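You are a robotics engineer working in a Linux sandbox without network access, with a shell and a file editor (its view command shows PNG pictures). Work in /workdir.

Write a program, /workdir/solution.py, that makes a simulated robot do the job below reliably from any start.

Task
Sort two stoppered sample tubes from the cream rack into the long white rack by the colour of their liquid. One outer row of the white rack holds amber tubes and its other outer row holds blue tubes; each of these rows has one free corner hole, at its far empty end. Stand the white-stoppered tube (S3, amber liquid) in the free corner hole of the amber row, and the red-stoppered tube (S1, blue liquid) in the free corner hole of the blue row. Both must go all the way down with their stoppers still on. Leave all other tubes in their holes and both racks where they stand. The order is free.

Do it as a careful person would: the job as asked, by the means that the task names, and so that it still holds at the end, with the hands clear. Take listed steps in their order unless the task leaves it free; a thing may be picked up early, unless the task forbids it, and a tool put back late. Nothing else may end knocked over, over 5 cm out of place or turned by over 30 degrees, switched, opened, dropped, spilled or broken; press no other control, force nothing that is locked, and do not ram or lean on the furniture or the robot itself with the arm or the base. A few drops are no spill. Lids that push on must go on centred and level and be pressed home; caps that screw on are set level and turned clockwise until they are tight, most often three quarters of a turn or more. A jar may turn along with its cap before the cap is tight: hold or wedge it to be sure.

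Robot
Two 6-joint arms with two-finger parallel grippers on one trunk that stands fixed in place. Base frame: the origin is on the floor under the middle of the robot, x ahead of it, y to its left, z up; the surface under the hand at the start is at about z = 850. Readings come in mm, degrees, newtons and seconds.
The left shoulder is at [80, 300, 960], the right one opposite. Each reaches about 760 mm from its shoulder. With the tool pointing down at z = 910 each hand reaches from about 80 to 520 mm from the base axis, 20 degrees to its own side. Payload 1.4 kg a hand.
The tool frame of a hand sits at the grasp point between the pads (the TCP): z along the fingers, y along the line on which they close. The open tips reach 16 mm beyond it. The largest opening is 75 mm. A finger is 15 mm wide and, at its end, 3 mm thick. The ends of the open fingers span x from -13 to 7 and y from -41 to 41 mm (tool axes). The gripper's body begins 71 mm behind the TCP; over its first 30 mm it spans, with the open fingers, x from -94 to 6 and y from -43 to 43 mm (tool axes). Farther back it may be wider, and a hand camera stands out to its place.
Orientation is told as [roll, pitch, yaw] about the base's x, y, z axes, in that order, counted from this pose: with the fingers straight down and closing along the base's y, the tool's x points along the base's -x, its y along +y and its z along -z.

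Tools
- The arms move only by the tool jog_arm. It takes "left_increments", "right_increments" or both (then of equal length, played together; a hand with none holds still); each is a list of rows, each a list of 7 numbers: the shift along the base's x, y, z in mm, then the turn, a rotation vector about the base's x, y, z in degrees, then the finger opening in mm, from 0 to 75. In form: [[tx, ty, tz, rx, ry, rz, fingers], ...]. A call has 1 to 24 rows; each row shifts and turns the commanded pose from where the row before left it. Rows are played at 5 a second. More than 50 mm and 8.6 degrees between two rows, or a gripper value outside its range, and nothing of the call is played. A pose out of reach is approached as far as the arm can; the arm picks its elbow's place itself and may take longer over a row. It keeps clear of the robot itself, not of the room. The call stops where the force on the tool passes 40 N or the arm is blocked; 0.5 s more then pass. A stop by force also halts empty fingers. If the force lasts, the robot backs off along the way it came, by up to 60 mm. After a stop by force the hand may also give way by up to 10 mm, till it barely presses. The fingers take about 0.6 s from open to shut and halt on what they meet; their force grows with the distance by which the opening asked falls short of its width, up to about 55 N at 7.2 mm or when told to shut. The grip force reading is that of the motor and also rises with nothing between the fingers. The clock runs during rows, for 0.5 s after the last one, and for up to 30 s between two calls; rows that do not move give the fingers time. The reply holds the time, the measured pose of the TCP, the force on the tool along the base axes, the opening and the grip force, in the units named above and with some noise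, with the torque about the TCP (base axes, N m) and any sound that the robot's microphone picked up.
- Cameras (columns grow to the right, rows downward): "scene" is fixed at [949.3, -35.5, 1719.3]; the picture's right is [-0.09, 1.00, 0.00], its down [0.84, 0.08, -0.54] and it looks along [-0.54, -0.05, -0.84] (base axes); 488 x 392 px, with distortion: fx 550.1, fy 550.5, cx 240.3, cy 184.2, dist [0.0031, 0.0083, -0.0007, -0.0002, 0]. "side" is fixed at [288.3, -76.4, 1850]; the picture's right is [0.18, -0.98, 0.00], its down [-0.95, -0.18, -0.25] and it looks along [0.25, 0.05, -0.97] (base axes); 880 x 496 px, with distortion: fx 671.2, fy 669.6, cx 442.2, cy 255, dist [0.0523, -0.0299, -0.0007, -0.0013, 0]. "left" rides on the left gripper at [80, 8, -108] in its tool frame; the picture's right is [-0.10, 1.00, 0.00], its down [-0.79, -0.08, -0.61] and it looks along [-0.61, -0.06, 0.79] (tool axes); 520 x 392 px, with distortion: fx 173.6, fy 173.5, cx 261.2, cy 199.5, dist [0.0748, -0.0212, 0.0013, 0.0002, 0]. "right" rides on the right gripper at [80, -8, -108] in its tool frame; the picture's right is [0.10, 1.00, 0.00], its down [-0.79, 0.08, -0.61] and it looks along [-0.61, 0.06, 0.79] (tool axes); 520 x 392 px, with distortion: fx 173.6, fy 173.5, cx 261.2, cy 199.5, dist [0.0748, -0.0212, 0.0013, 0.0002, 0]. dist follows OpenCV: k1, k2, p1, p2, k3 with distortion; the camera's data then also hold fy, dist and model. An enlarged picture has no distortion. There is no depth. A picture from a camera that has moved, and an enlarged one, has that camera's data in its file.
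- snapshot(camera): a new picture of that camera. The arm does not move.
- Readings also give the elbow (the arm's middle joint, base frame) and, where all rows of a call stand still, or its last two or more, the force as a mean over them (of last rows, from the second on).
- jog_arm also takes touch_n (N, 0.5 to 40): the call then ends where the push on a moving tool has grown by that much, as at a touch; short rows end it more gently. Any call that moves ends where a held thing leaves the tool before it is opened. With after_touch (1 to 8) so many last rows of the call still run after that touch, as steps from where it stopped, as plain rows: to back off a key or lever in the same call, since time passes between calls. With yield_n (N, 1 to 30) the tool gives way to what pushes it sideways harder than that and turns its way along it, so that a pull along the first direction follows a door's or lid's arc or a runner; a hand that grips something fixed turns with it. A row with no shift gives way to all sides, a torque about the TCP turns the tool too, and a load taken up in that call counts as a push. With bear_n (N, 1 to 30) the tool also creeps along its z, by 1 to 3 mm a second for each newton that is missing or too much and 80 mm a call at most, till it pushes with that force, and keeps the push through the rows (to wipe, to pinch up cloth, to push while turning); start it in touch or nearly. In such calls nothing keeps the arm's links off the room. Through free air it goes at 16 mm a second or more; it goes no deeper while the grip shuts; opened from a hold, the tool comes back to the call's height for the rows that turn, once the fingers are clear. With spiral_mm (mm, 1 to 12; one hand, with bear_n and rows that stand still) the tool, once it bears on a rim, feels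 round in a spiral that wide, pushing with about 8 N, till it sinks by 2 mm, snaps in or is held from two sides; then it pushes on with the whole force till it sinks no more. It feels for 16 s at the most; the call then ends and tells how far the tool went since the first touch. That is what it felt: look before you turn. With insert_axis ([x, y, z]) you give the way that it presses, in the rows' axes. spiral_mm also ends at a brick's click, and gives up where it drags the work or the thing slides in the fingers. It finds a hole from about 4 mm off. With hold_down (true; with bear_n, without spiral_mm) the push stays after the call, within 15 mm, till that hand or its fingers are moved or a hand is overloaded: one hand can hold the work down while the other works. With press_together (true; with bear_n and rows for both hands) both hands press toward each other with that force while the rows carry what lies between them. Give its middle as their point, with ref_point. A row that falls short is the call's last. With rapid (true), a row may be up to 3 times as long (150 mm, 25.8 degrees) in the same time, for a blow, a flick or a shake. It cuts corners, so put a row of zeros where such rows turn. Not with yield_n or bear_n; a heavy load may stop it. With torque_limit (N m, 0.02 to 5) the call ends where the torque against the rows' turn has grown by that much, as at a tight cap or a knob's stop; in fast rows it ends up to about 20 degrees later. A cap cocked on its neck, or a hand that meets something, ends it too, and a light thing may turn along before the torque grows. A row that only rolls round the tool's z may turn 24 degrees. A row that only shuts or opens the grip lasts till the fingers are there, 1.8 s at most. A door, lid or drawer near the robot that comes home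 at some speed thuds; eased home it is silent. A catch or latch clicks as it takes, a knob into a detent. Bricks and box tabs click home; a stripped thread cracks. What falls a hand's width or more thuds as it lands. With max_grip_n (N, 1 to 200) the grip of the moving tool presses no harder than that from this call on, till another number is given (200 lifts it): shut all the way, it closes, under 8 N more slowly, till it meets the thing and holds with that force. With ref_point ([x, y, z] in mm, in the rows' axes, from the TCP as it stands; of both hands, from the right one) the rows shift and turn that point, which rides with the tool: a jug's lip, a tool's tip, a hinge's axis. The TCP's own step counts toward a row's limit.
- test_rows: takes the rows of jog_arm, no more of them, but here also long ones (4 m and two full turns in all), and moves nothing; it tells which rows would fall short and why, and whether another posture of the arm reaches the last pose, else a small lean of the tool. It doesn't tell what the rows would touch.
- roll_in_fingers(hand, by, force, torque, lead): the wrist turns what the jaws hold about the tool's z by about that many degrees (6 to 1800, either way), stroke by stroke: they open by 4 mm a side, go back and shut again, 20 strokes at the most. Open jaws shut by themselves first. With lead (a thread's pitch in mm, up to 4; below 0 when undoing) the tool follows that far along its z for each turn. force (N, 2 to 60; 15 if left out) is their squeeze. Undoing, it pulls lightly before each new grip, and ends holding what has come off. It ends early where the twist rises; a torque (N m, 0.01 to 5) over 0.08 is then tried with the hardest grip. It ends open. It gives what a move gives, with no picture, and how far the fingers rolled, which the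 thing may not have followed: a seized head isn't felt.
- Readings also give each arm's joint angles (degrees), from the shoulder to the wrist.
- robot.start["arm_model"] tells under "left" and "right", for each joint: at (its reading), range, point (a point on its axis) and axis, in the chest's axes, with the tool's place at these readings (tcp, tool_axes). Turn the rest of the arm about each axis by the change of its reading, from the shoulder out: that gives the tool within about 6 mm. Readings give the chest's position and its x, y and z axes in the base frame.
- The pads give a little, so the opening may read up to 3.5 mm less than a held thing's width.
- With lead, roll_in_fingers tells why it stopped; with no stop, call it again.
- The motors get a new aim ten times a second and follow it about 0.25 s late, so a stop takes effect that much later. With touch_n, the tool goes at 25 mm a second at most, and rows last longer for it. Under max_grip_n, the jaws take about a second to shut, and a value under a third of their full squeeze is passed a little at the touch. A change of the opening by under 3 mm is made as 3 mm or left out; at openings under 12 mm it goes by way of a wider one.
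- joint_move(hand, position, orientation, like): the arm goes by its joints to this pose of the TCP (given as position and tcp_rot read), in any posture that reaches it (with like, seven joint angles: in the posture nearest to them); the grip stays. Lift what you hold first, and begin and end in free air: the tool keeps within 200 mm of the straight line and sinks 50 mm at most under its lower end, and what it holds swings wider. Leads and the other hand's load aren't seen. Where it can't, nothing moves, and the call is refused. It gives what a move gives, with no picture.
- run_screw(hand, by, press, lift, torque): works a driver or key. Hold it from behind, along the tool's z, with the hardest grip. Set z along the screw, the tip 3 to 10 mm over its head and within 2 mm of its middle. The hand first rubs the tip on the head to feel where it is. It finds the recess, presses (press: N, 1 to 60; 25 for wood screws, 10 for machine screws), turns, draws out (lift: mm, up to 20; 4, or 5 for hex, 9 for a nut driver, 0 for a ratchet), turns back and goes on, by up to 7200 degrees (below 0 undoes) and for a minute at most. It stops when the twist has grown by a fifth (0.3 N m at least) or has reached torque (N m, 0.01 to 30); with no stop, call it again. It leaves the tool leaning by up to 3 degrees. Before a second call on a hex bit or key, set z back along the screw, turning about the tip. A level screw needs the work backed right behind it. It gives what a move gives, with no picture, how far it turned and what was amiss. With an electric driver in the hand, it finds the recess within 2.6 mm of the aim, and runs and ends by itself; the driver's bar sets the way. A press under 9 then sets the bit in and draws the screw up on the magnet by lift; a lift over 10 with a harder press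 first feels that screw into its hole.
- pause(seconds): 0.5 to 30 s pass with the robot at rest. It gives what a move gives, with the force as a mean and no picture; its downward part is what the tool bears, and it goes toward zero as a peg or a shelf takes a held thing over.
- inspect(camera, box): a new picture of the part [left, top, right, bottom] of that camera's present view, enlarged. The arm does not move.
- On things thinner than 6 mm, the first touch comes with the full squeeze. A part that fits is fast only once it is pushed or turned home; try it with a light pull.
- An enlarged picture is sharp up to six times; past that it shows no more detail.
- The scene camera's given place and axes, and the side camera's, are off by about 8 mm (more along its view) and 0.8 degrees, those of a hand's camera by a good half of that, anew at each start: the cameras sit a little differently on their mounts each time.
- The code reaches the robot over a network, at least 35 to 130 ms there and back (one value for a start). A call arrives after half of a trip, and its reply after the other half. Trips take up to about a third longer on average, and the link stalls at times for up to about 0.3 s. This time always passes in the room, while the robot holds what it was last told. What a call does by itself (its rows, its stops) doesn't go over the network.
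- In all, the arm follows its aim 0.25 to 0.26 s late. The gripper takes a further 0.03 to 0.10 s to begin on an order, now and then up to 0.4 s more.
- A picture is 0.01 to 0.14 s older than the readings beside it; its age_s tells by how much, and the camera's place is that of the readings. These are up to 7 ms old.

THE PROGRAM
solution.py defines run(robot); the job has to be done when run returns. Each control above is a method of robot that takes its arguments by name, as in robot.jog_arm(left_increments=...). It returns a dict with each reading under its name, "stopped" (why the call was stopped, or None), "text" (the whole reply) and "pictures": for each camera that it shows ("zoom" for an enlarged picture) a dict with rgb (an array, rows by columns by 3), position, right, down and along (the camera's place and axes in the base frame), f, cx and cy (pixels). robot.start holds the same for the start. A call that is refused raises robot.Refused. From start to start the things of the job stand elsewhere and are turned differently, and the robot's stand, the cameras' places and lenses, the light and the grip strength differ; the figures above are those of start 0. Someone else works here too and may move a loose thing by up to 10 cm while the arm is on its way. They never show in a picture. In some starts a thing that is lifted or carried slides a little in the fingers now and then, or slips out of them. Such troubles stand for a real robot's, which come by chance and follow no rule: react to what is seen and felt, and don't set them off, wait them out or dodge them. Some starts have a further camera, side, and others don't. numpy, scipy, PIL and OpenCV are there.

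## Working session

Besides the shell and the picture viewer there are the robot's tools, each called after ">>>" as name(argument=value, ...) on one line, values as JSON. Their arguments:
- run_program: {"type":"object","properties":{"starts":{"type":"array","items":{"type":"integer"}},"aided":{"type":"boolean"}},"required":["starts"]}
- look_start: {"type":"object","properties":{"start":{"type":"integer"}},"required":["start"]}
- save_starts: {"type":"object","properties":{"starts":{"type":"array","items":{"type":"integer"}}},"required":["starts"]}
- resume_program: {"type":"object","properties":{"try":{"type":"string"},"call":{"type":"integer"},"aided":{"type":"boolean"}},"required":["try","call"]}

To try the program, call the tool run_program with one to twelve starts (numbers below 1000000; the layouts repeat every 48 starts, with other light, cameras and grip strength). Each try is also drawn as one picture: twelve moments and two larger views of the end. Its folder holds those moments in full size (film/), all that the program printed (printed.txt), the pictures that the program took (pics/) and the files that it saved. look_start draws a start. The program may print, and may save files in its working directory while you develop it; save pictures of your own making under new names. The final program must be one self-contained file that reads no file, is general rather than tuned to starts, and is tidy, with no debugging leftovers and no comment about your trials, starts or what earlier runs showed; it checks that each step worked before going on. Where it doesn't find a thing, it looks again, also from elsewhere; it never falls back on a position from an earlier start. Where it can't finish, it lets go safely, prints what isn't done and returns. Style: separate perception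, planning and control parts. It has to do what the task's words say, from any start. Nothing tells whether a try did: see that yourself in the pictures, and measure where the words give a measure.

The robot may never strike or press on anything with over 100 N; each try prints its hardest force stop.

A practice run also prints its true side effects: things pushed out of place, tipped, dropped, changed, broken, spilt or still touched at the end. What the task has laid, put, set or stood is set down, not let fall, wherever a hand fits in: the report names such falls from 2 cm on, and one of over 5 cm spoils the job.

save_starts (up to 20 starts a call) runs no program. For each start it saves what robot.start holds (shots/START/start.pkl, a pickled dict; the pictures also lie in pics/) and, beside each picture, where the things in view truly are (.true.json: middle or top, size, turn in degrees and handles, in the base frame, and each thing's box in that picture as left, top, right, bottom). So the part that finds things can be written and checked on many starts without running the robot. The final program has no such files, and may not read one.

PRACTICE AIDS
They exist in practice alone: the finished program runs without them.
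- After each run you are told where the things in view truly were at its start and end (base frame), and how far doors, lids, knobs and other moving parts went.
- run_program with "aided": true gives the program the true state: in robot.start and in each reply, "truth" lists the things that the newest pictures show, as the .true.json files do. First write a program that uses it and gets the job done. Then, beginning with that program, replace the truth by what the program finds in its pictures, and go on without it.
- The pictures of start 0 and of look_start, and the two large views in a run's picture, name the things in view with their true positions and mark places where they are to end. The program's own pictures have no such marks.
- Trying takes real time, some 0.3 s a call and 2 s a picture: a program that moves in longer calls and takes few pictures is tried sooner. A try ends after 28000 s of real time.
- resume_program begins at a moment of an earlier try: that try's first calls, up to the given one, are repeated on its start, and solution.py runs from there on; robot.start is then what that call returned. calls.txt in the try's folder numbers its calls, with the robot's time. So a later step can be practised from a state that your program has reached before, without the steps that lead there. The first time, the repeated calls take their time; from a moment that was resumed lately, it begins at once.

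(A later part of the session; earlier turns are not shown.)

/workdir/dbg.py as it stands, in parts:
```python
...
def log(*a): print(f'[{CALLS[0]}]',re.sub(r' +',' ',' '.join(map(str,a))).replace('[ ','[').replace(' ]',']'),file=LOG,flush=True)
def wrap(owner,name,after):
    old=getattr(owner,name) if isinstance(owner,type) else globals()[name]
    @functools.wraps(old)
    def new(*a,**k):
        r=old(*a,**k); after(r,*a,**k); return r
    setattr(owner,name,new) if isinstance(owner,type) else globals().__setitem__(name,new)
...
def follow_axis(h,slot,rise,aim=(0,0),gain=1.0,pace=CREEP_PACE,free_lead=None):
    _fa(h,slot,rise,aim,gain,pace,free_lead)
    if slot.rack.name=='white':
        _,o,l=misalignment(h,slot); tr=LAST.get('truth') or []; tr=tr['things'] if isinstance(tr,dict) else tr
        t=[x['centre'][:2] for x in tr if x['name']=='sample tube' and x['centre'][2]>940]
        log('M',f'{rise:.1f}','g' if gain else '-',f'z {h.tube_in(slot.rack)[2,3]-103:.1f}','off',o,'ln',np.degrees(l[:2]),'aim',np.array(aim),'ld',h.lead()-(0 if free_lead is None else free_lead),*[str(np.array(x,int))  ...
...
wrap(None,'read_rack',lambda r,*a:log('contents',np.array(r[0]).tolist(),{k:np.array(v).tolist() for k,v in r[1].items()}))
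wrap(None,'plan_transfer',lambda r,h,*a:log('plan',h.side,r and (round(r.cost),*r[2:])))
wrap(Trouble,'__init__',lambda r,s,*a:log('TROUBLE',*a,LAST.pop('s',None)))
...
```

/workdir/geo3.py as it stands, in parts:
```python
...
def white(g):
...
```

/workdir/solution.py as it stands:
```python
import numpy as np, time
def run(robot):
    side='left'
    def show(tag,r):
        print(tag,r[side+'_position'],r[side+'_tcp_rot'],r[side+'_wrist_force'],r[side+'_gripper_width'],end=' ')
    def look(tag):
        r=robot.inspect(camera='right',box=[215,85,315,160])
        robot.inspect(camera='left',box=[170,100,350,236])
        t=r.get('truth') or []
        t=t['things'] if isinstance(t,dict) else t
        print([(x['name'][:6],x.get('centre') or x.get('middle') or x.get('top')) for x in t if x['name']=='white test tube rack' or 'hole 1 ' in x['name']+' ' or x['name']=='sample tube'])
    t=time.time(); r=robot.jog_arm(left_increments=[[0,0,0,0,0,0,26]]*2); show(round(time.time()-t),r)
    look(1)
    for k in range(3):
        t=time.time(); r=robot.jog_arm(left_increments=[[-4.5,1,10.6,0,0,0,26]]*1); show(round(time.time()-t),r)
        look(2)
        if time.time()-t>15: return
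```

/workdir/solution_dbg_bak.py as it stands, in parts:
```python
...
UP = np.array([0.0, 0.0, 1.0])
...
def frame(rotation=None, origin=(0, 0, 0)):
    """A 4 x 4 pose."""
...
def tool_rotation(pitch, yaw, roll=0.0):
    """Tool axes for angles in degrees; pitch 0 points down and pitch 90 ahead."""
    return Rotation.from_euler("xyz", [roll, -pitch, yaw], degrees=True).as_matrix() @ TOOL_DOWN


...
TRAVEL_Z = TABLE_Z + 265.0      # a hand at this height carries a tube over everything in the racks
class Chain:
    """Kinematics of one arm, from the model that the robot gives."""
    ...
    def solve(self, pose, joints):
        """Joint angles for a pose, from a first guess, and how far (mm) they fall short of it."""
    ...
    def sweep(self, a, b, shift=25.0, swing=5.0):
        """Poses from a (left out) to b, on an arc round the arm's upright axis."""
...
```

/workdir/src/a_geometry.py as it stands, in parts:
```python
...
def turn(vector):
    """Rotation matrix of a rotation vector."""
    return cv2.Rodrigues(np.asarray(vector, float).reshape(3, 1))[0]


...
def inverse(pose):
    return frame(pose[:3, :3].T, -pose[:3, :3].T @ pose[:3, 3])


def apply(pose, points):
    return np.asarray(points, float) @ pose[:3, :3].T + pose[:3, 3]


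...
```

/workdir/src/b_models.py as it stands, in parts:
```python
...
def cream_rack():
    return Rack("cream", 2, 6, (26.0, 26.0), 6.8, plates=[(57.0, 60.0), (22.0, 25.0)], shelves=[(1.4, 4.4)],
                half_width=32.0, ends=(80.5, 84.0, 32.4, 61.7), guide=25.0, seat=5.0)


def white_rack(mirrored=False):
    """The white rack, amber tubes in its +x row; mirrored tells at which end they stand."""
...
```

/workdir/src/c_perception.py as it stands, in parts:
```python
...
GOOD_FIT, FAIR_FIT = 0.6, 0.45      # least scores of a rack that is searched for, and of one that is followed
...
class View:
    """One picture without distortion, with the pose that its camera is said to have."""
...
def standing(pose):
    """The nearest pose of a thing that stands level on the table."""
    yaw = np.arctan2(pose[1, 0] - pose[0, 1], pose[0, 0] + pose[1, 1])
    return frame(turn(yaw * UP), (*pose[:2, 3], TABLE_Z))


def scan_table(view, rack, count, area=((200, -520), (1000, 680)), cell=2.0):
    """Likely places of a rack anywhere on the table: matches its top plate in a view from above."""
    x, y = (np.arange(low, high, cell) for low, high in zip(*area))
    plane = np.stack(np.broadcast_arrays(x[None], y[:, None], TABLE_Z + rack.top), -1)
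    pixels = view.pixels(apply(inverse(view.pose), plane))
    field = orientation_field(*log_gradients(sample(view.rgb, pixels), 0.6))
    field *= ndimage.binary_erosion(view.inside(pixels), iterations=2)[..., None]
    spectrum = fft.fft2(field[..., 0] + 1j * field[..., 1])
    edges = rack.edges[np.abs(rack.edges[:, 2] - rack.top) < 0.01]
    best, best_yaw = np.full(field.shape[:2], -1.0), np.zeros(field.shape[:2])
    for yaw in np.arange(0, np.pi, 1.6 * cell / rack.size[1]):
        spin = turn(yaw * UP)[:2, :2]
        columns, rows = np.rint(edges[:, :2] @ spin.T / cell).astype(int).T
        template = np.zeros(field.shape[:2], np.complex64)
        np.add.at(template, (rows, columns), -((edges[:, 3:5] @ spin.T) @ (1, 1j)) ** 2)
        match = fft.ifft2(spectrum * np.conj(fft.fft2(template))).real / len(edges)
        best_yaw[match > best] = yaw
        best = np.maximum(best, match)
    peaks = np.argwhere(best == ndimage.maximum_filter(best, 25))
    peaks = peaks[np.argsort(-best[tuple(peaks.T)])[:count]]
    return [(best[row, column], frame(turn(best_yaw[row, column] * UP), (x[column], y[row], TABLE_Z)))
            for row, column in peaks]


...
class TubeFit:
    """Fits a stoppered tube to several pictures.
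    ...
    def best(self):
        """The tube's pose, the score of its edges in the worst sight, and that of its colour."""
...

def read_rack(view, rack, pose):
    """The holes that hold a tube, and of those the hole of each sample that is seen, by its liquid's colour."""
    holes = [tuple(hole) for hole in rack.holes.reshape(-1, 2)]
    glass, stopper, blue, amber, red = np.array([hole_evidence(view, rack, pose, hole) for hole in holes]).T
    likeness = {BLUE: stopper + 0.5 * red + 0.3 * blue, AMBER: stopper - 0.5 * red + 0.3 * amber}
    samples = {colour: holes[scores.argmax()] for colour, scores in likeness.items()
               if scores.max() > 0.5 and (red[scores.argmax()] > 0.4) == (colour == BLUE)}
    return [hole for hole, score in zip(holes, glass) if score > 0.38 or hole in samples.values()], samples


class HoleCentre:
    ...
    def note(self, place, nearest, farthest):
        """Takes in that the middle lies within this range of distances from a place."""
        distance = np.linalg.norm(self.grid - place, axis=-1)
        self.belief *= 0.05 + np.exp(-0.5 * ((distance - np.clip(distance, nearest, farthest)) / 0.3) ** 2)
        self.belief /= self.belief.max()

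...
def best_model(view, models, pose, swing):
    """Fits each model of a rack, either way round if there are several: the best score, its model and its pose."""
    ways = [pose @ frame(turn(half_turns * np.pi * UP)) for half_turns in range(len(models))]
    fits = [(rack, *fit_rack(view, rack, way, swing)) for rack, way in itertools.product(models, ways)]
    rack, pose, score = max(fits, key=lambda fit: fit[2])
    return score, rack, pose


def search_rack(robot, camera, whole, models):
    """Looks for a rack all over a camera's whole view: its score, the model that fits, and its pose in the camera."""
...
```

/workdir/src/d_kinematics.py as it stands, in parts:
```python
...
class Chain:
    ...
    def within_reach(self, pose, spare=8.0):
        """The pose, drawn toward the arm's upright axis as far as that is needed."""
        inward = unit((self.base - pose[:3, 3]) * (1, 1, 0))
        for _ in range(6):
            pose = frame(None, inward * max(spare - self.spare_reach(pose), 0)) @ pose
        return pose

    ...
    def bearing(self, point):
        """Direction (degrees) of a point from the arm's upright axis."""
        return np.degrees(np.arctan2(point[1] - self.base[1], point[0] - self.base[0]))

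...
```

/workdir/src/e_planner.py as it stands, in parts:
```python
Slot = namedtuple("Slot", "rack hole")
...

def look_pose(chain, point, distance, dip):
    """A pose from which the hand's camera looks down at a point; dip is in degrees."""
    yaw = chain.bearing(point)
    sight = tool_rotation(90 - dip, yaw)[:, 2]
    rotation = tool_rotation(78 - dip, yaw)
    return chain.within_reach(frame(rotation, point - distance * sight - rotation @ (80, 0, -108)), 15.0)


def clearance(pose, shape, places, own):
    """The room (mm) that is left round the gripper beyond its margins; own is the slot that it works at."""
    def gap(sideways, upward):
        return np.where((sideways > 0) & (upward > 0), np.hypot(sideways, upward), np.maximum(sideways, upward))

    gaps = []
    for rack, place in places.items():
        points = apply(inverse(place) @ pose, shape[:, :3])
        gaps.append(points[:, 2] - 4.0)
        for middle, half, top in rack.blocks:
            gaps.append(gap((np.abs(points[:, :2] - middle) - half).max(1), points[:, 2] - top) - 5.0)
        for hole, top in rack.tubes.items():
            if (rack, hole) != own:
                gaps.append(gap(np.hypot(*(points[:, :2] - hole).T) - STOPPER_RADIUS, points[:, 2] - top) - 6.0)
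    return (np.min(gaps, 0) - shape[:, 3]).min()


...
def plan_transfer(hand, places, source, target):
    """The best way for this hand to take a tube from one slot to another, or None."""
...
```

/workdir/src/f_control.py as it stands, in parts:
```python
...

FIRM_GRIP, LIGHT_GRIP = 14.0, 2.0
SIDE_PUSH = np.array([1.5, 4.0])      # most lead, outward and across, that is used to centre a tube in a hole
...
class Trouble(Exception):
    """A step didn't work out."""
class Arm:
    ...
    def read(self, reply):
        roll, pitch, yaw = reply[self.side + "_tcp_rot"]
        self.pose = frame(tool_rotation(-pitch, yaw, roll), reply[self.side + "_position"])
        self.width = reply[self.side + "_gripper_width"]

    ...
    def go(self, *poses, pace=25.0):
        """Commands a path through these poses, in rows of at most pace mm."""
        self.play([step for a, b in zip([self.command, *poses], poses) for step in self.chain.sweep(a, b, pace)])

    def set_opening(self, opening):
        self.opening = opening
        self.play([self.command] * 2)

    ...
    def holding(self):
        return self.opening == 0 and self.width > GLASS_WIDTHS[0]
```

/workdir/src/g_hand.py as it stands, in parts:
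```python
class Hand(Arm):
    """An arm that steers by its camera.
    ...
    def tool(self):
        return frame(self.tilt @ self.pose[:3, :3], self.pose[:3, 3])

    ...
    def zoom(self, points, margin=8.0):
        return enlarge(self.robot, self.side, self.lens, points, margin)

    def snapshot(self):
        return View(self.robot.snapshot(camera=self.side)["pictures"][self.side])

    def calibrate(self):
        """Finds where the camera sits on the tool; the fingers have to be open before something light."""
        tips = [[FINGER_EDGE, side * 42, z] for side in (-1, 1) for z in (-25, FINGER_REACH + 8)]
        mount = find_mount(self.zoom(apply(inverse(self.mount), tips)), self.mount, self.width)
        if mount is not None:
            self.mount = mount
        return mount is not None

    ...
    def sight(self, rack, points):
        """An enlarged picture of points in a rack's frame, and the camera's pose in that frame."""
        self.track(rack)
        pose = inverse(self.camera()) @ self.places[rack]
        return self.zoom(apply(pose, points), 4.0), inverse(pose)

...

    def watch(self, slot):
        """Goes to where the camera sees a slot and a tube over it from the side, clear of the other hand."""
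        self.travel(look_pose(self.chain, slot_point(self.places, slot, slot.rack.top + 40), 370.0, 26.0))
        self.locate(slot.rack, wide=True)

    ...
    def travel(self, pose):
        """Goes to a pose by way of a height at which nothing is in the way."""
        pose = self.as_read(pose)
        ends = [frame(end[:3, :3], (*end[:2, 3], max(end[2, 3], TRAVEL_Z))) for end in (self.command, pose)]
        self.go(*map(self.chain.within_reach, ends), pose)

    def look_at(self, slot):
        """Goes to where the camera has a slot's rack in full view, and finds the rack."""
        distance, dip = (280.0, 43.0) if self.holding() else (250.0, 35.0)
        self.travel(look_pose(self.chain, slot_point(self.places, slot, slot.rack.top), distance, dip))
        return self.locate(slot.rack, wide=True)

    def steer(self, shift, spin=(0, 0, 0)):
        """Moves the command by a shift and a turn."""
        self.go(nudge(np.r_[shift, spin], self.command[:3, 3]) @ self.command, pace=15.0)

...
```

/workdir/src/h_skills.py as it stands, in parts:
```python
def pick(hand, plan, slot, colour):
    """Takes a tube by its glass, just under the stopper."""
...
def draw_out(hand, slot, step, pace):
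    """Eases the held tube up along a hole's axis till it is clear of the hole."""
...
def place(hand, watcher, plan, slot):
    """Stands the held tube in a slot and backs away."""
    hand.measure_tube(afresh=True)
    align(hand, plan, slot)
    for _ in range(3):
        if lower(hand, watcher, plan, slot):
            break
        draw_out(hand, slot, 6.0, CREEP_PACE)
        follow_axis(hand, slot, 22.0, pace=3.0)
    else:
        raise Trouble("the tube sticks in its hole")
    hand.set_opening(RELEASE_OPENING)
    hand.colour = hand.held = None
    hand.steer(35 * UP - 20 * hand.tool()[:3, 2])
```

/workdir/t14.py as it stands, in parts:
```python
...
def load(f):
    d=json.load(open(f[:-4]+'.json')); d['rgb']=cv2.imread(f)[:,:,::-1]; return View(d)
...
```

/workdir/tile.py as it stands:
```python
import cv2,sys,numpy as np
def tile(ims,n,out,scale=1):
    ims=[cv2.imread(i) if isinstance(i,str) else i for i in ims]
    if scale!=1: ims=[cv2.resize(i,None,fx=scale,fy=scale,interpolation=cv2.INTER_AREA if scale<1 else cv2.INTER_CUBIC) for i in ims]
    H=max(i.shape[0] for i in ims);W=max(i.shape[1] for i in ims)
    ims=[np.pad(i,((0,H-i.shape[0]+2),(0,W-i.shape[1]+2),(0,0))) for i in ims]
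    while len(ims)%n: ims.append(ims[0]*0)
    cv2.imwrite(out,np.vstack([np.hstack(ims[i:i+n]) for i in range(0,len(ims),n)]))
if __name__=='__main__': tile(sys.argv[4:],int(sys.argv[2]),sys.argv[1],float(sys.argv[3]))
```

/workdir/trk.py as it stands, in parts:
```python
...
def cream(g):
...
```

>>> resume_program(try="026_start12", call=141, aided=true)

```text
start 12: the program ran to its end; ended at 150 s after 12 calls; force stops 0; side effects: none; picture: runs/031_start12/film.png
truly, at the start (base frame, mm): sample tube middle [487.0, 251.0, 905.0], turned -90.0 degrees; white rack back row hole 15 top [697.0, -109.0, 887.0], turned -90.0 degrees; sample tube middle [487.0, 303.0, 905.0], turned -90.0 degrees; white rack front row hole 1 top [631.0, 103.0, 887.0], turned -90.0 degrees; tube stopper middle [487.0, 303.0, 957.0], turned -90.0 degrees; tube stopper middle [487.0, 251.0, 957.0], turned -90.0 degrees; cream tube rack middle [500.0, 237.0, 881.0], turned -90.0 degrees; glass test tube middle [512.0, 276.0, 905.0], turned -90.0 degrees; glass test tube middle [512.0, 225.0, 905.0], turned -90.0 degrees; blank tube middle [487.0, 173.0, 905.0], turned -90.0 degrees; glass test tube middle [633.0, -109.0, 937.0], turned -90.0 degrees; glass test tube middle [633.0, -94.0, 937.0], turned -90.0 degrees; glass test tube middle [633.0, -79.0, 937.0], turned -90.0 degrees; glass test tube middle [633.0, -64.0, 937.0], turned -90.0 degrees; glass test tube middle [632.0, -48.0, 937.0], turned -90.0 degrees; glass test tube middle [632.0, -33.0, 937.0], turned -90.0 degrees
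truly, at the end (base frame, mm): sample tube middle [485.0, 251.0, 905.0], turned -88.0 degrees; white rack back row hole 15 top [697.0, -109.0, 887.0], turned -90.0 degrees; sample tube middle [632.0, 103.0, 937.0], turned -101.0 degrees; white rack front row hole 1 top [631.0, 103.0, 887.0], turned -90.0 degrees; tube stopper middle [632.0, 102.0, 989.0], turned -101.0 degrees; glass test tube middle [697.0, 104.0, 937.0], turned -90.0 degrees; glass test tube middle [697.0, 89.0, 937.0], turned -90.0 degrees; glass test tube middle [697.0, 74.0, 937.0], turned -90.0 degrees; glass test tube middle [697.0, 58.0, 937.0], turned -90.0 degrees; glass test tube middle [697.0, 43.0, 937.0], turned -90.0 degrees; glass test tube middle [697.0, 28.0, 937.0], turned -90.0 degrees; glass test tube middle [632.0, -18.0, 937.0], turned -90.0 degrees; glass test tube middle [697.0, 13.0, 937.0], turned -90.0 degrees; glass test tube middle [697.0, -2.0, 937.0], turned -90.0 degrees; glass test tube middle [632.0, -33.0, 937.0], turned -90.0 degrees; white test tube rack middle [664.0, 6.0, 908.0], turned -90.0 degrees
2 [625.4, 106.3, 972.0] [2.6, -68.0, -12.8] [-3.1, 1.7, 0.6] 25.6 [('sample', [485.0, 251.0, 905.0]), ('sample', [632.0, 103.0, 937.0]), ('white ', [631.0, 103.0, 887.0]), ('white ', [664.0, 6.0, 908.0])]
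1 [624.0, 106.8, 971.2] [2.8, -67.6, -13.0] [4.9, -0.8, -1.0] 25.6 [('sample', [485.0, 251.0, 905.0]), ('sample', [632.0, 103.0, 937.0]), ('white ', [631.0, 103.0, 887.0]), ('white ', [664.0, 6.0, 908.0])]
1 [618.8, 107.6, 982.2] [2.9, -67.5, -13.1] [2.7, -0.3, -1.3] 25.6 [('sample', [485.0, 251.0, 905.0]), ('sample', [632.0, 103.0, 937.0]), ('white ', [631.0, 103.0, 887.0]), ('white ', [664.0, 6.0, 908.0])]
1 [614.4, 108.6, 994.3] [2.7, -67.9, -13.0] [4.0, -0.4, -0.8] 25.6 [('sample', [485.0, 251.0, 905.0]), ('sample', [632.0, 103.0, 937.0]), ('white ', [631.0, 103.0, 887.0]), ('white ', [664.0, 6.0, 908.0])]
```

```bash
cd /workdir; python -c "
import cv2,glob
from tile import tile
fs=sorted(glob.glob('runs/031_start12/pics/*zoom.png'))
fs=[f for f in fs if int(f.split('/')[-1][:3])>=166]
print(fs)
tile([cv2.imread(f)[::-1,::-1].copy() for f in fs[:4]],2,'v/a.png',1.3)
"
```

```text
['runs/031_start12/pics/167_zoom.png', 'runs/031_start12/pics/168_zoom.png', 'runs/031_start12/pics/170_zoom.png', 'runs/031_start12/pics/171_zoom.png', 'runs/031_start12/pics/173_zoom.png', 'runs/031_start12/pics/174_zoom.png', 'runs/031_start12/pics/176_zoom.png', 'runs/031_start12/pics/177_zoom.png']
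```

View /workdir/v/a.png

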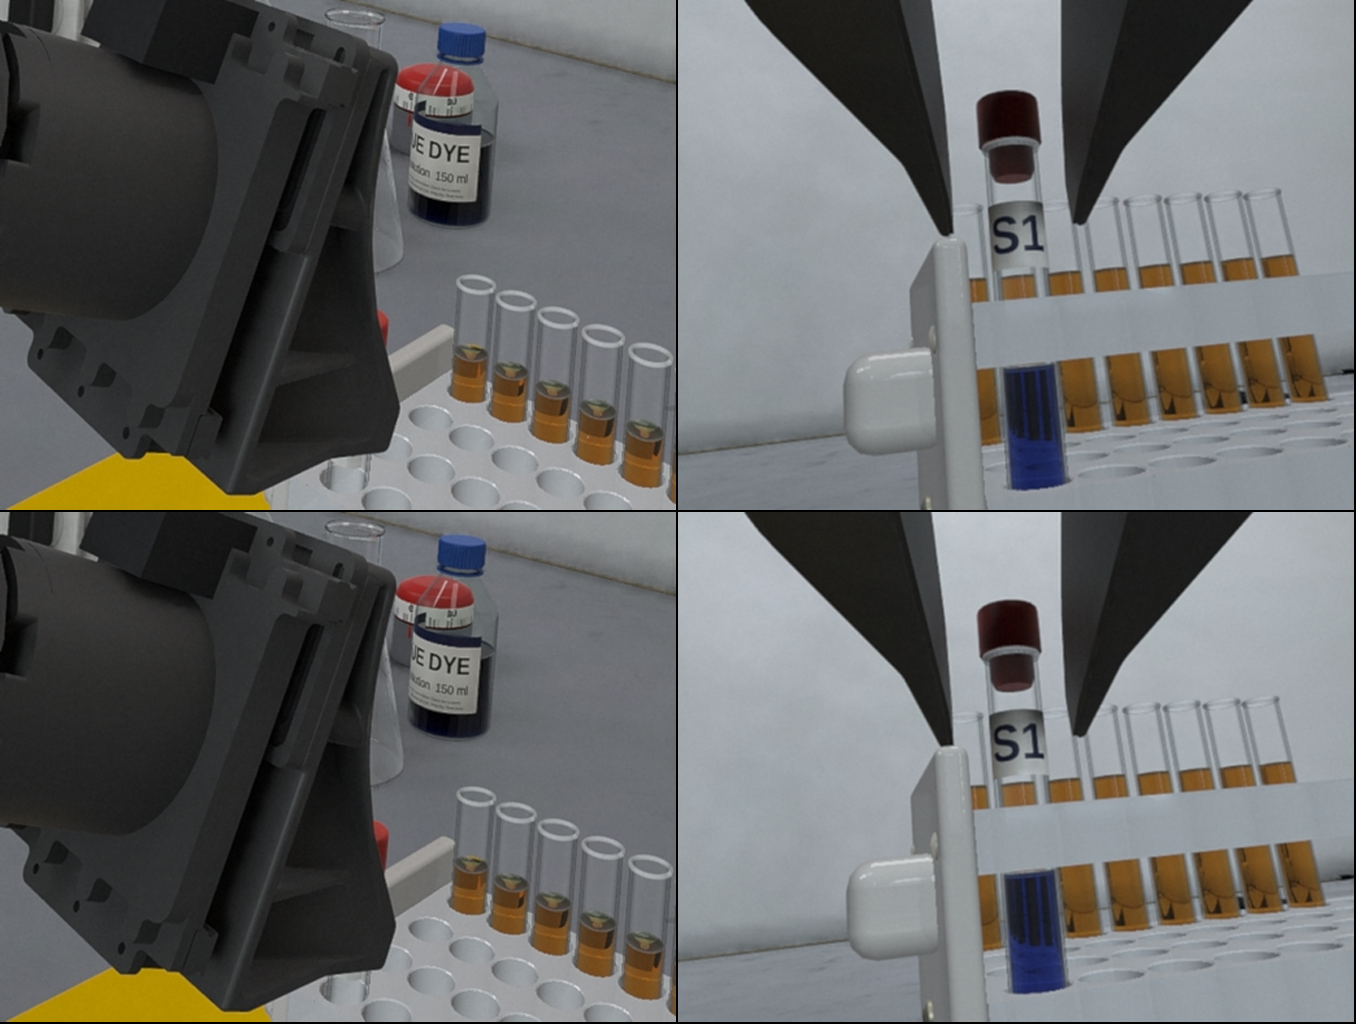

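```bash
cd /workdir; cp solution_dbg_bak.py solution.py; cat dev.py | head -40; cat > t30.py <<'EOF'
from dev import *
import pickle
for s in range(40):
    st=pickle.load(open(f'shots/{s}/start.pkl','rb'))
    out=[]
    for side in ('left','right'):
        c=Chain(st,side); p=frame(tool_rotation(-st[side+'_tcp_rot'][1],st[side+'_tcp_rot'][2],st[side+'_tcp_rot'][0]),st[side+'_position'])
        j=c.home.copy(); worst=0
        ps=[p,frame(None,30*UP)@p,frame(tool_rotation(25,0),p[:3,3]+140*UP),frame(tool_rotation(80,0),c.base+(470,0,TRAVEL_Z+10))]
        for a,b in zip(ps,ps[1:]):
            for q in c.sweep(a,b):
                j,e=c.solve(q,j); worst=max(worst,e)
        out.append(f'{np.round(p[:3,3]).astype(int)} {worst:.1f}')
    if s%4==1 or any(float(o.split()[-1])>.5 for o in out): print(s,*out)
EOF
python t30.py; grep -vE "^\s" runs/020_start7/log.txt | grep -n -A14 ">> draw_out" | head -60 | cut -c1-150
```

```text
import glob,pickle,json,time,os
for _f in sorted(glob.glob('/workdir/src/[a-z]_*.py')): exec(compile(open(_f).read(),_f,'exec'))
from tile import tile
np.set_printoptions(precision=1,suppress=True,linewidth=170)
def draw(view,T,P,up=2,col=(0,0,255),im=None):
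    if im is None: im=cv2.resize(view.rgb[:,:,::-1],None,fx=up,fy=up,interpolation=cv2.INTER_CUBIC)
    for u in (view.pixels(apply(T,P[:,:3]))+.5)*up-.5:
        if np.abs(u).max()<5000: cv2.circle(im,tuple((u*16).astype(int).tolist()),12,col,-1,cv2.LINE_AA,4)
    return im
def truth(s):
    for c in ('scene','side','left','right'):
        for t in json.load(open(f'/workdir/shots/{s%48}/pics/000_{c}.true.json'))['things']:
            if t['name']=='cream tube rack':
                p=np.array(t['centre']); p[2]=850; return {'cream':p,'white':p+[164.3,-240,0]}
1 [398 299 886] 0.0 [ 398 -301  885] 0.0
5 [397 300 886] 0.0 [ 396 -300  884] 0.0
9 [398 300 886] 0.0 [ 397 -302  884] 0.0
13 [499 301 891] 0.0 [ 397 -300  885] 0.0
17 [400 302 885] 0.0 [ 397 -302  885] 0.0
21 [498 304 870] 0.0 [ 398 -301  885] 0.0
25 [398 300 885] 0.0 [ 397 -303  884] 0.0
29 [400 299 884] 0.0 [ 398 -297  884] 0.0
33 [499 298 891] 0.0 [ 398 -301  884] 0.0
37 [396 303 886] 0.0 [ 398 -300  885] 0.0
```

```bash
cd /workdir; sed -n 14,60p runs/020_start7/log.txt | cut -c1-150; grep -l "left the fingers" runs/*/log.txt; ls runs | wc -l
```

```text
[25] l cream [0.83] grip pt [2.4 -0.2 104.7] pitch 70.0 lead [-0.2 -1.4 -4.4] w 29.9 spare 304 
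[27] l cream [0.78] grip pt [-0.1 -0.3 88.4] pitch 69.9 lead [-0.2 -1.7 -4.3] w 29.9 spare 316 
[29] l cream [0.86] grip pt [-1.2 -0.2 77.6] pitch 69.6 lead [0.5 -0.5 -3.6] w 29.9 spare 321 
[31] l cream [0.84] grip pt [0.3 -0.2 74.8] pitch 69.8 lead [0.2 -0.9 -4.9] w 29.9 spare 323 
[33] l cream [0.85] grip pt [0.3 -0.2 73.2] pitch 69.8 lead [-0.1 -1.2 -4.7] w 29.9 spare 324 
[34] grip 11.6
[35] l cream [0.86] grip pt [0.3 -1. 73.1] pitch 69.8 lead [-0.3 -0.7 -4.6] w 11.6 spare 324 
[37] STOPPED stopped in row 3 (left hand): the held thing left the tool; the commanded pose is now the measured one
[37] TROUBLE the left arm was stopped: stopped in row 3 (left hand): the held thing left the tool; the commanded pose is now the measured one None
[41] search side cream [0.9] (array([448.9, 394.2, 859.6]), array([0.4, -0.3, 0.7]))
[43] search side white [0.86] (array([612.3, 154.3, 863.2]), array([0. , -0.3, 0.]))
[43] plan left (4, 70, 0, 0)
[43] plan right None
[47] l cream [0.83, 0.89] grip pt [-67.4 1.5 156.2] pitch 42.7 lead [0.5 0.3 -1.3] w 0.0 spare 189 place [448.8 392.2 854.4] tilt [0.3 1.9 0.]
[47] plan left (4, 70, 0, 0)
[47] >> pick
[49] l cream [0.94] grip pt [2.7 1.9 149.] pitch 70.4 lead [-0.3 -1.1 -5.7] w 44.5 spare 277 
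[51] l cream [0.86] grip pt [1.1 -0.3 123.4] pitch 70.3 lead [-0.9 -1.2 -4.7] w 44.5 spare 296 
[53] l cream [0.82] grip pt [0.8 -1.1 104.1] pitch 70.3 lead [-1.1 -1.1 -4.5] w 31.3 spare 309 
[55] l cream [0.78] grip pt [0.4 -1.3 88.] pitch 69.9 lead [-1.6 -1. -3.9] w 28.6 spare 319 
[57] l cream [0.82] grip pt [-0.3 -0.9 77.3] pitch 69.9 lead [-1.7 -0.1 -2.9] w 28.6 spare 325 
[59] l cream [0.85] grip pt [0.1 -0.3 73.8] pitch 69.9 lead [-1.7 0.2 -3.3] w 28.6 spare 327 
[60] grip 0.0
[62] l cream [0.84] grip pt [0.6 0.3 73.3] pitch 70.4 lead [-1.9 -0.5 -2.5] w 29.9 spare 327 
[64] l cream [0.84] grip pt [-0.3 0.3 70.4] pitch 70.3 lead [-1.5 -0.6 -3.2] w 29.9 spare 329 
[66] l cream [0.84] grip pt [-0.4 0.2 69.7] pitch 70.2 lead [-1.1 -0.2 -4.3] w 29.9 spare 330 
[67] grip 0.0
[69] l cream [0.84] grip pt [-2.2 1. 67.3] pitch 69.9 lead [-1. -0.1 -2.] w 29.9 spare 330 
[69] TROUBLE the fingers don't close on the glass None
[73] search side cream [0.88] (array([450.2, 394.3, 859.]), array([0.5, -0.3, 0.1]))
[75] search side white [0.86] (array([612.3, 154.3, 863.2]), array([0. , -0.3, 0.]))
[75] plan left (4, 70, 0, 0)
[75] plan right None
[79] l cream [0.83, 0.88] grip pt [-66.9 4.2 156.] pitch 42.7 lead [1. -1.7 -1.2] w 29.9 spare 189 place [450. 391.9 854.5] tilt [0.3 1.9 0.]
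[79] plan left (4, 70, 0, 0)
[79] >> pick
[81] l cream [0.94] grip pt [3.2 2.2 147.6] pitch 70.3 lead [-0.5 -1.8 -4.2] w 43.9 spare 276 
[83] l cream [0.85] grip pt [1.7 -0.3 124.5] pitch 70.3 lead [-1.7 -1.8 -4.3] w 43.9 spare 294 
[85] l cream [0.83] grip pt [-0.2 -0.5 104.2] pitch 70.2 lead [-1.2 -1.6 -4.3] w 30.9 spare 309 
[87] l cream [0.78] grip pt [0.5 -1. 88.6] pitch 70.1 lead [-1.7 -0.6 -4.6] w 30.9 spare 318 
[89] l cream [0.85] grip pt [-0.1 -1.6 76.9] pitch 70.1 lead [-2. -0.8 -3.] w 30.9 spare 324 
[91] l cream [0.85] grip pt [0.9 -0.8 74.1] pitch 70.1 lead [-2.8 -0.9 -3.5] w 30.9 spare 326 
[92] grip 0.0
[94] l cream [0.85] grip pt [0.7 -0.6 73.8] pitch 70.0 lead [-2.5 -1.1 -3.2] w 29.9 spare 326 
[96] l cream [0.84] grip pt [-0.3 0.4 70.6] pitch 69.8 lead [-2. -0.9 -4.] w 29.9 spare 328 
[98] l cream [0.85] grip pt [0.1 0.4 69.2] pitch 69.8 lead [-2. -1.2 -4.3] w 29.9 spare 329 
[99] grip 0.0
61
```

```bash
cd /workdir; python - <<'EOF'
import re
def sub(f,a,b):
    s=open(f).read(); assert s.count(a)==1,(f,a,s.count(a)); open(f,'w').write(s.replace(a,b))
sub('src/h_skills.py','''    hand.steer(35 * UP - 20 * hand.tool()[:3, 2])
''','''    hand.rise(45.0)
''')
sub('src/f_control.py','''    def set_opening(self, opening):''','''    def rise(self, height):
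        """Lifts the hand straight up, and slowly, since a soft arm dips as it starts on a quick move."""
        self.go(self.chain.within_reach(frame(None, height * UP) @ self.command, -3.0), pace=2.0)

    def set_opening(self, opening):''')
sub('src/f_control.py','FIRM_GRIP, LIGHT_GRIP = 14.0, 2.0','FIRM_GRIP = 14.0')
sub('src/e_planner.py','points[:, 2] - top) - 5.0)','points[:, 2] - top) - 6.5)')
sub('src/e_planner.py','''def look_pose(chain, point, distance, dip):
    """A pose from which the hand's camera looks down at a point; dip is in degrees."""
    yaw = chain.bearing(point)
''','''def look_pose(chain, point, distance, dip, aside=0.0):
    """A pose from which the hand's camera looks down at a point; dip and aside are in degrees."""
    yaw = chain.bearing(point) + aside
''')
sub('src/g_hand.py','''    def look_at(self, slot):''','''    def look_at(self, slot, aside=0.0):''')
sub('src/g_hand.py','''slot.rack.top), distance, dip))''','''slot.rack.top), distance, dip, aside))''')
sub('src/g_hand.py','''    def watch(self, slot):''','''    def find_standing(self, slot, colour):
        """The pose, in its rack's frame, of a stoppered tube that stands in a slot; None if none shows there."""
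        seated = frame(None, (*slot.hole, slot.rack.seat))
        sights = [self.sight(slot.rack, apply(seated, np.outer((0, 145), UP)))]
        spread = (0.6, 0.6, 12.0, 0.012, 0.012, 0.001)
        tube, edges, liquid = TubeFit(sights, colour, seated, seated, spread, slot.rack.hidden).best()
        return tube if edges > 0.35 and liquid > 0.1 else None

    def watch(self, slot):''')
sub('src/c_perception.py','''def read_rack(view, rack, pose):
    """The holes that hold a tube, and of those the hole of each sample that is seen, by its liquid's colour."""
    holes = [tuple(hole) for hole in rack.holes.reshape(-1, 2)]
    glass, stopper, blue, amber, red = np.array([hole_evidence(view, rack, pose, hole) for hole in holes]).T
''','''def read_rack(sights, rack):
    """The holes that hold a tube, and of those the hole of each sample that is seen, by its liquid's colour.

    Each sight is a view and the rack's pose in it; a tube behind an empty hole misleads only one of them.
    """
    holes = [tuple(hole) for hole in rack.holes.reshape(-1, 2)]
    evidence = np.array([[hole_evidence(view, rack, pose, hole) for hole in holes] for view, pose in sights])
    glass, (_, stopper, blue, amber, red) = evidence[..., 0].min(0), evidence.mean(0).T
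''')
sub('src/c_perception.py','if score > 0.38 or','if score > 0.33 or')
EOF
cat > src/i_job.py <<'EOF'


# ----------------------------------------------------------------------------- the job

NAMES = {BLUE: "S1 (blue, red stopper)", AMBER: "S3 (amber, white stopper)"}
ATTEMPTS = 5


class Job:
    def __init__(self, robot):
        self.robot = robot
        self.hands = [Hand(robot, side) for side in ("left", "right")]
        self.cream, self.white = cream_rack(), white_rack()
        self.rows_read = False
        self.sources = {}   # the cream rack's hole of each sample
        self.plan = None    # for the sample that was picked last
        self.done = set()

    def goal(self, colour):
        return Slot(self.white, self.white.goals[colour])

    def nearest_hand(self, rack, point=(0, 0)):
        return min(self.hands, key=lambda hand: np.linalg.norm(apply(hand.places[rack], (*point, 0)) - hand.chain.base))

    def other_hand(self, hand):
        return self.hands[hand is self.hands[0]]

    def park(self, hand):
        yaw = 40.0 if hand.side == "left" else -10.0
        hand.travel(frame(tool_rotation(65, yaw), hand.chain.base + turn(np.radians(yaw) * UP) @ (420, 0, TRAVEL_Z + 10)))

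    def get_ready(self):
        """Lifts the hands off the table and finds how their cameras sit."""
        for hand in self.hands:
            hand.go(frame(None, 30 * UP) @ hand.command, frame(tool_rotation(25, 0), hand.command[:3, 3] + 140 * UP))
            for pitch, yaw in ((80, 0), (92, 0), (80, 15), (80, -15), (65, 0)):
                hand.go(frame(tool_rotation(pitch, yaw), hand.chain.base + (470, 0, TRAVEL_Z + 10)))
                if hand.calibrate():
                    break

    def survey(self):
        """Finds both racks with the fixed cameras."""
        for hand in self.hands:
            self.park(hand)
        cameras = [name for name in ("side", "scene") if name in self.robot.start["pictures"]]
        for rack, models in ((self.cream, [self.cream]), (self.white, [white_rack(), white_rack(mirrored=True)])):
            place = find_rack(self.robot, cameras, models)
            if place is None:
                raise Trouble(f"the {rack.name} rack isn't seen")
            for hand in self.hands:
                hand.places[rack] = same_way_round(place, hand.places.get(rack, place))

    def read_rows(self):
        """Sees from near by which row of the white rack holds which colour, and at which end."""
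        hand = self.nearest_hand(self.white)
        place = hand.places[self.white]
        hand.travel(look_pose(hand.chain, apply(place, 80 * UP), 300.0, 33.0))
        models = [white_rack(), white_rack(mirrored=True)]
        _, rack, pose = best_model(hand.snapshot(), models, inverse(hand.camera()) @ place, 0.2)
        score, rack, pose = best_model(hand.zoom(apply(pose, rack.corners)), models, pose, 0.02)
        if score < GOOD_FIT:
            raise Trouble("the white rack's rows aren't made out")
        hand.note(rack, pose)
        self.other_hand(hand).places[rack] = same_way_round(place, hand.places[rack])
        for each in self.hands:
            del each.places[self.white]
        self.white, self.rows_read = rack, True
        self.park(hand)

    def find_samples(self):
        """Sees from two sides what stands in the cream rack."""
        hand = self.nearest_hand(self.cream)
        self.park(self.other_hand(hand))
        tubes, samples = read_rack([hand.look_at(Slot(self.cream, (0, 0)), aside) for aside in (14, -14)], self.cream)
        self.cream.tubes = {hole: self.cream.seat + TUBE_LENGTH + STOPPER_HEIGHT * (hole in samples.values())
                            for hole in tubes}
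        self.sources = {colour: Slot(self.cream, hole) for colour, hole in samples.items()}

    def fetch(self, colour):
        """Takes a sample out of the cream rack, with the hand that suits it; returns that hand."""
        source, target = self.sources[colour], self.goal(colour)
        plans = [plan_transfer(hand, hand.places, source, target) for hand in self.hands]
        plan = min(filter(None, plans), key=lambda plan: plan.cost, default=None)
        if plan is None:
            raise Trouble("neither hand reaches both holes")
        hand = plan.hand
        self.park(self.other_hand(hand))
        hand.look_at(source)
        self.plan = plan_transfer(hand, hand.places, source, target) or plan
        pick(hand, self.plan, source, colour)
        del source.rack.tubes[source.hole]
        draw_out(hand, source, 11.0, 2.5)
        return hand

    def deliver(self, hand, slot):
        """Stands the held sample in a slot while the other hand watches."""
        hand.look_at(slot)
        self.other_hand(hand).watch(slot)
        place(hand, self.other_hand(hand), self.plan, slot)

    def is_home(self, hand, colour):
        """Whether a sample is seen all the way down in its hole, with its stopper on."""
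        goal = self.goal(colour)
        for aside in (0, 15):
            hand.look_at(goal, aside)
            tube = hand.find_standing(goal, colour)
            if tube is not None and abs(tube[2, 3] - goal.rack.seat) < 2.5:
                goal.rack.tubes[goal.hole] = goal.rack.seat + TUBE_LENGTH + STOPPER_HEIGHT
                return True
        return False

    def finish(self, hand):
        """Delivers the sample that a hand holds, and checks on it."""
        colour = hand.colour
        self.deliver(hand, self.goal(colour))
        if not self.is_home(hand, colour):
            raise Trouble(f"{NAMES[colour]} isn't seen all the way down in its hole")
        self.done.add(colour)

    def work(self):
        """Looks at how things stand, and does what is left to do."""
        self.survey()
        if not self.rows_read:
            self.read_rows()
        for hand in self.hands:
            if hand.holding():
                self.finish(hand)
        self.find_samples()
        for colour in NAMES:
            if colour in self.done:
                continue
            goal = self.goal(colour)
            if colour in self.sources:
                self.finish(self.fetch(colour))
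            elif self.is_home(self.nearest_hand(goal.rack, goal.hole), colour):
                self.done.add(colour)
        if len(self.done) < len(NAMES):
            raise Trouble("a sample isn't seen in either rack")

    def back_off(self):
        """Takes both hands up out of the racks after something went wrong."""
        for hand in self.hands:
            if hand.opening == 0 and not hand.holding():
                hand.colour = hand.held = None
                hand.set_opening(RELEASE_OPENING)
            if hand.pose[2, 3] < TABLE_Z + 200:
                hand.rise(TABLE_Z + 210 - hand.pose[2, 3])

    def run(self):
        self.get_ready()
        for _ in range(ATTEMPTS):
            try:
                self.work()
                break
            except (Trouble, self.robot.Refused) as trouble:
                print(trouble)
                self.back_off()
        for hand in self.hands:
            self.park(hand)
        for colour, name in NAMES.items():
            print(name, "is in its hole" if colour in self.done else "is NOT in its hole")


def run(robot):
    Job(robot).run()
EOF
python - <<'EOF'
def sub(f,a,b):
    s=open(f).read(); assert s.count(a)==1,(f,a,s.count(a)); open(f,'w').write(s.replace(a,b))
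s=open('/workdir/src/c_perception.py').read()
s+='''

def find_rack(robot, cameras, models):
    """The place on the table of the rack that one of these models fits, by the fixed cameras; None if unseen."""
    best_score, best_place = 0.5, None
    for camera in cameras:
        whole = View(robot.snapshot(camera=camera)["pictures"][camera])
        score, _, pose = search_rack(robot, camera, whole, models)
        if score > best_score:
            best_score, best_place = score, standing(whole.pose @ pose)
        if score > GOOD_FIT:
            break
    return best_place
'''
open('/workdir/src/c_perception.py','w').write(s)
sub('/workdir/src/c_perception.py','''def scan_table(''','''def same_way_round(place, other):
    """A rack's place, with its two ends taken for each other if that agrees better with another place."""
    return place if place[:3, 0] @ other[:3, 0] > 0 else place @ frame(turn(np.pi * UP))


def scan_table(''')
sub('/workdir/dbg.py',"wrap(None,'plan_transfer'","""wrap(Hand,'find_standing',lambda r,h,s,c:log('standing',None if r is None else r[:3,3]-np.r_[s.hole,s.rack.seat]))
_he=hole_evidence; EV=[]
def hole_evidence(*a):
    r=_he(*a); EV.append(r)
    if len(EV)==12: log('glass',[round(float(e[0]),2) for e in EV]); EV.clear()
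    return r
wrap(None,'plan_transfer'""")
sub('/workdir/dbg.py',"t=[x['centre'][:2] for x in tr if x['name']=='sample tube' and x['centre'][2]>940]","t=[x['centre'][:2] for x in tr if x['name']=='sample tube' and x['centre'][2]>940]")
EOF
./mk.sh dbg.py; python -c "import ast;ast.parse(open('/workdir/solution.py').read())"
```

```text
(no output)
```

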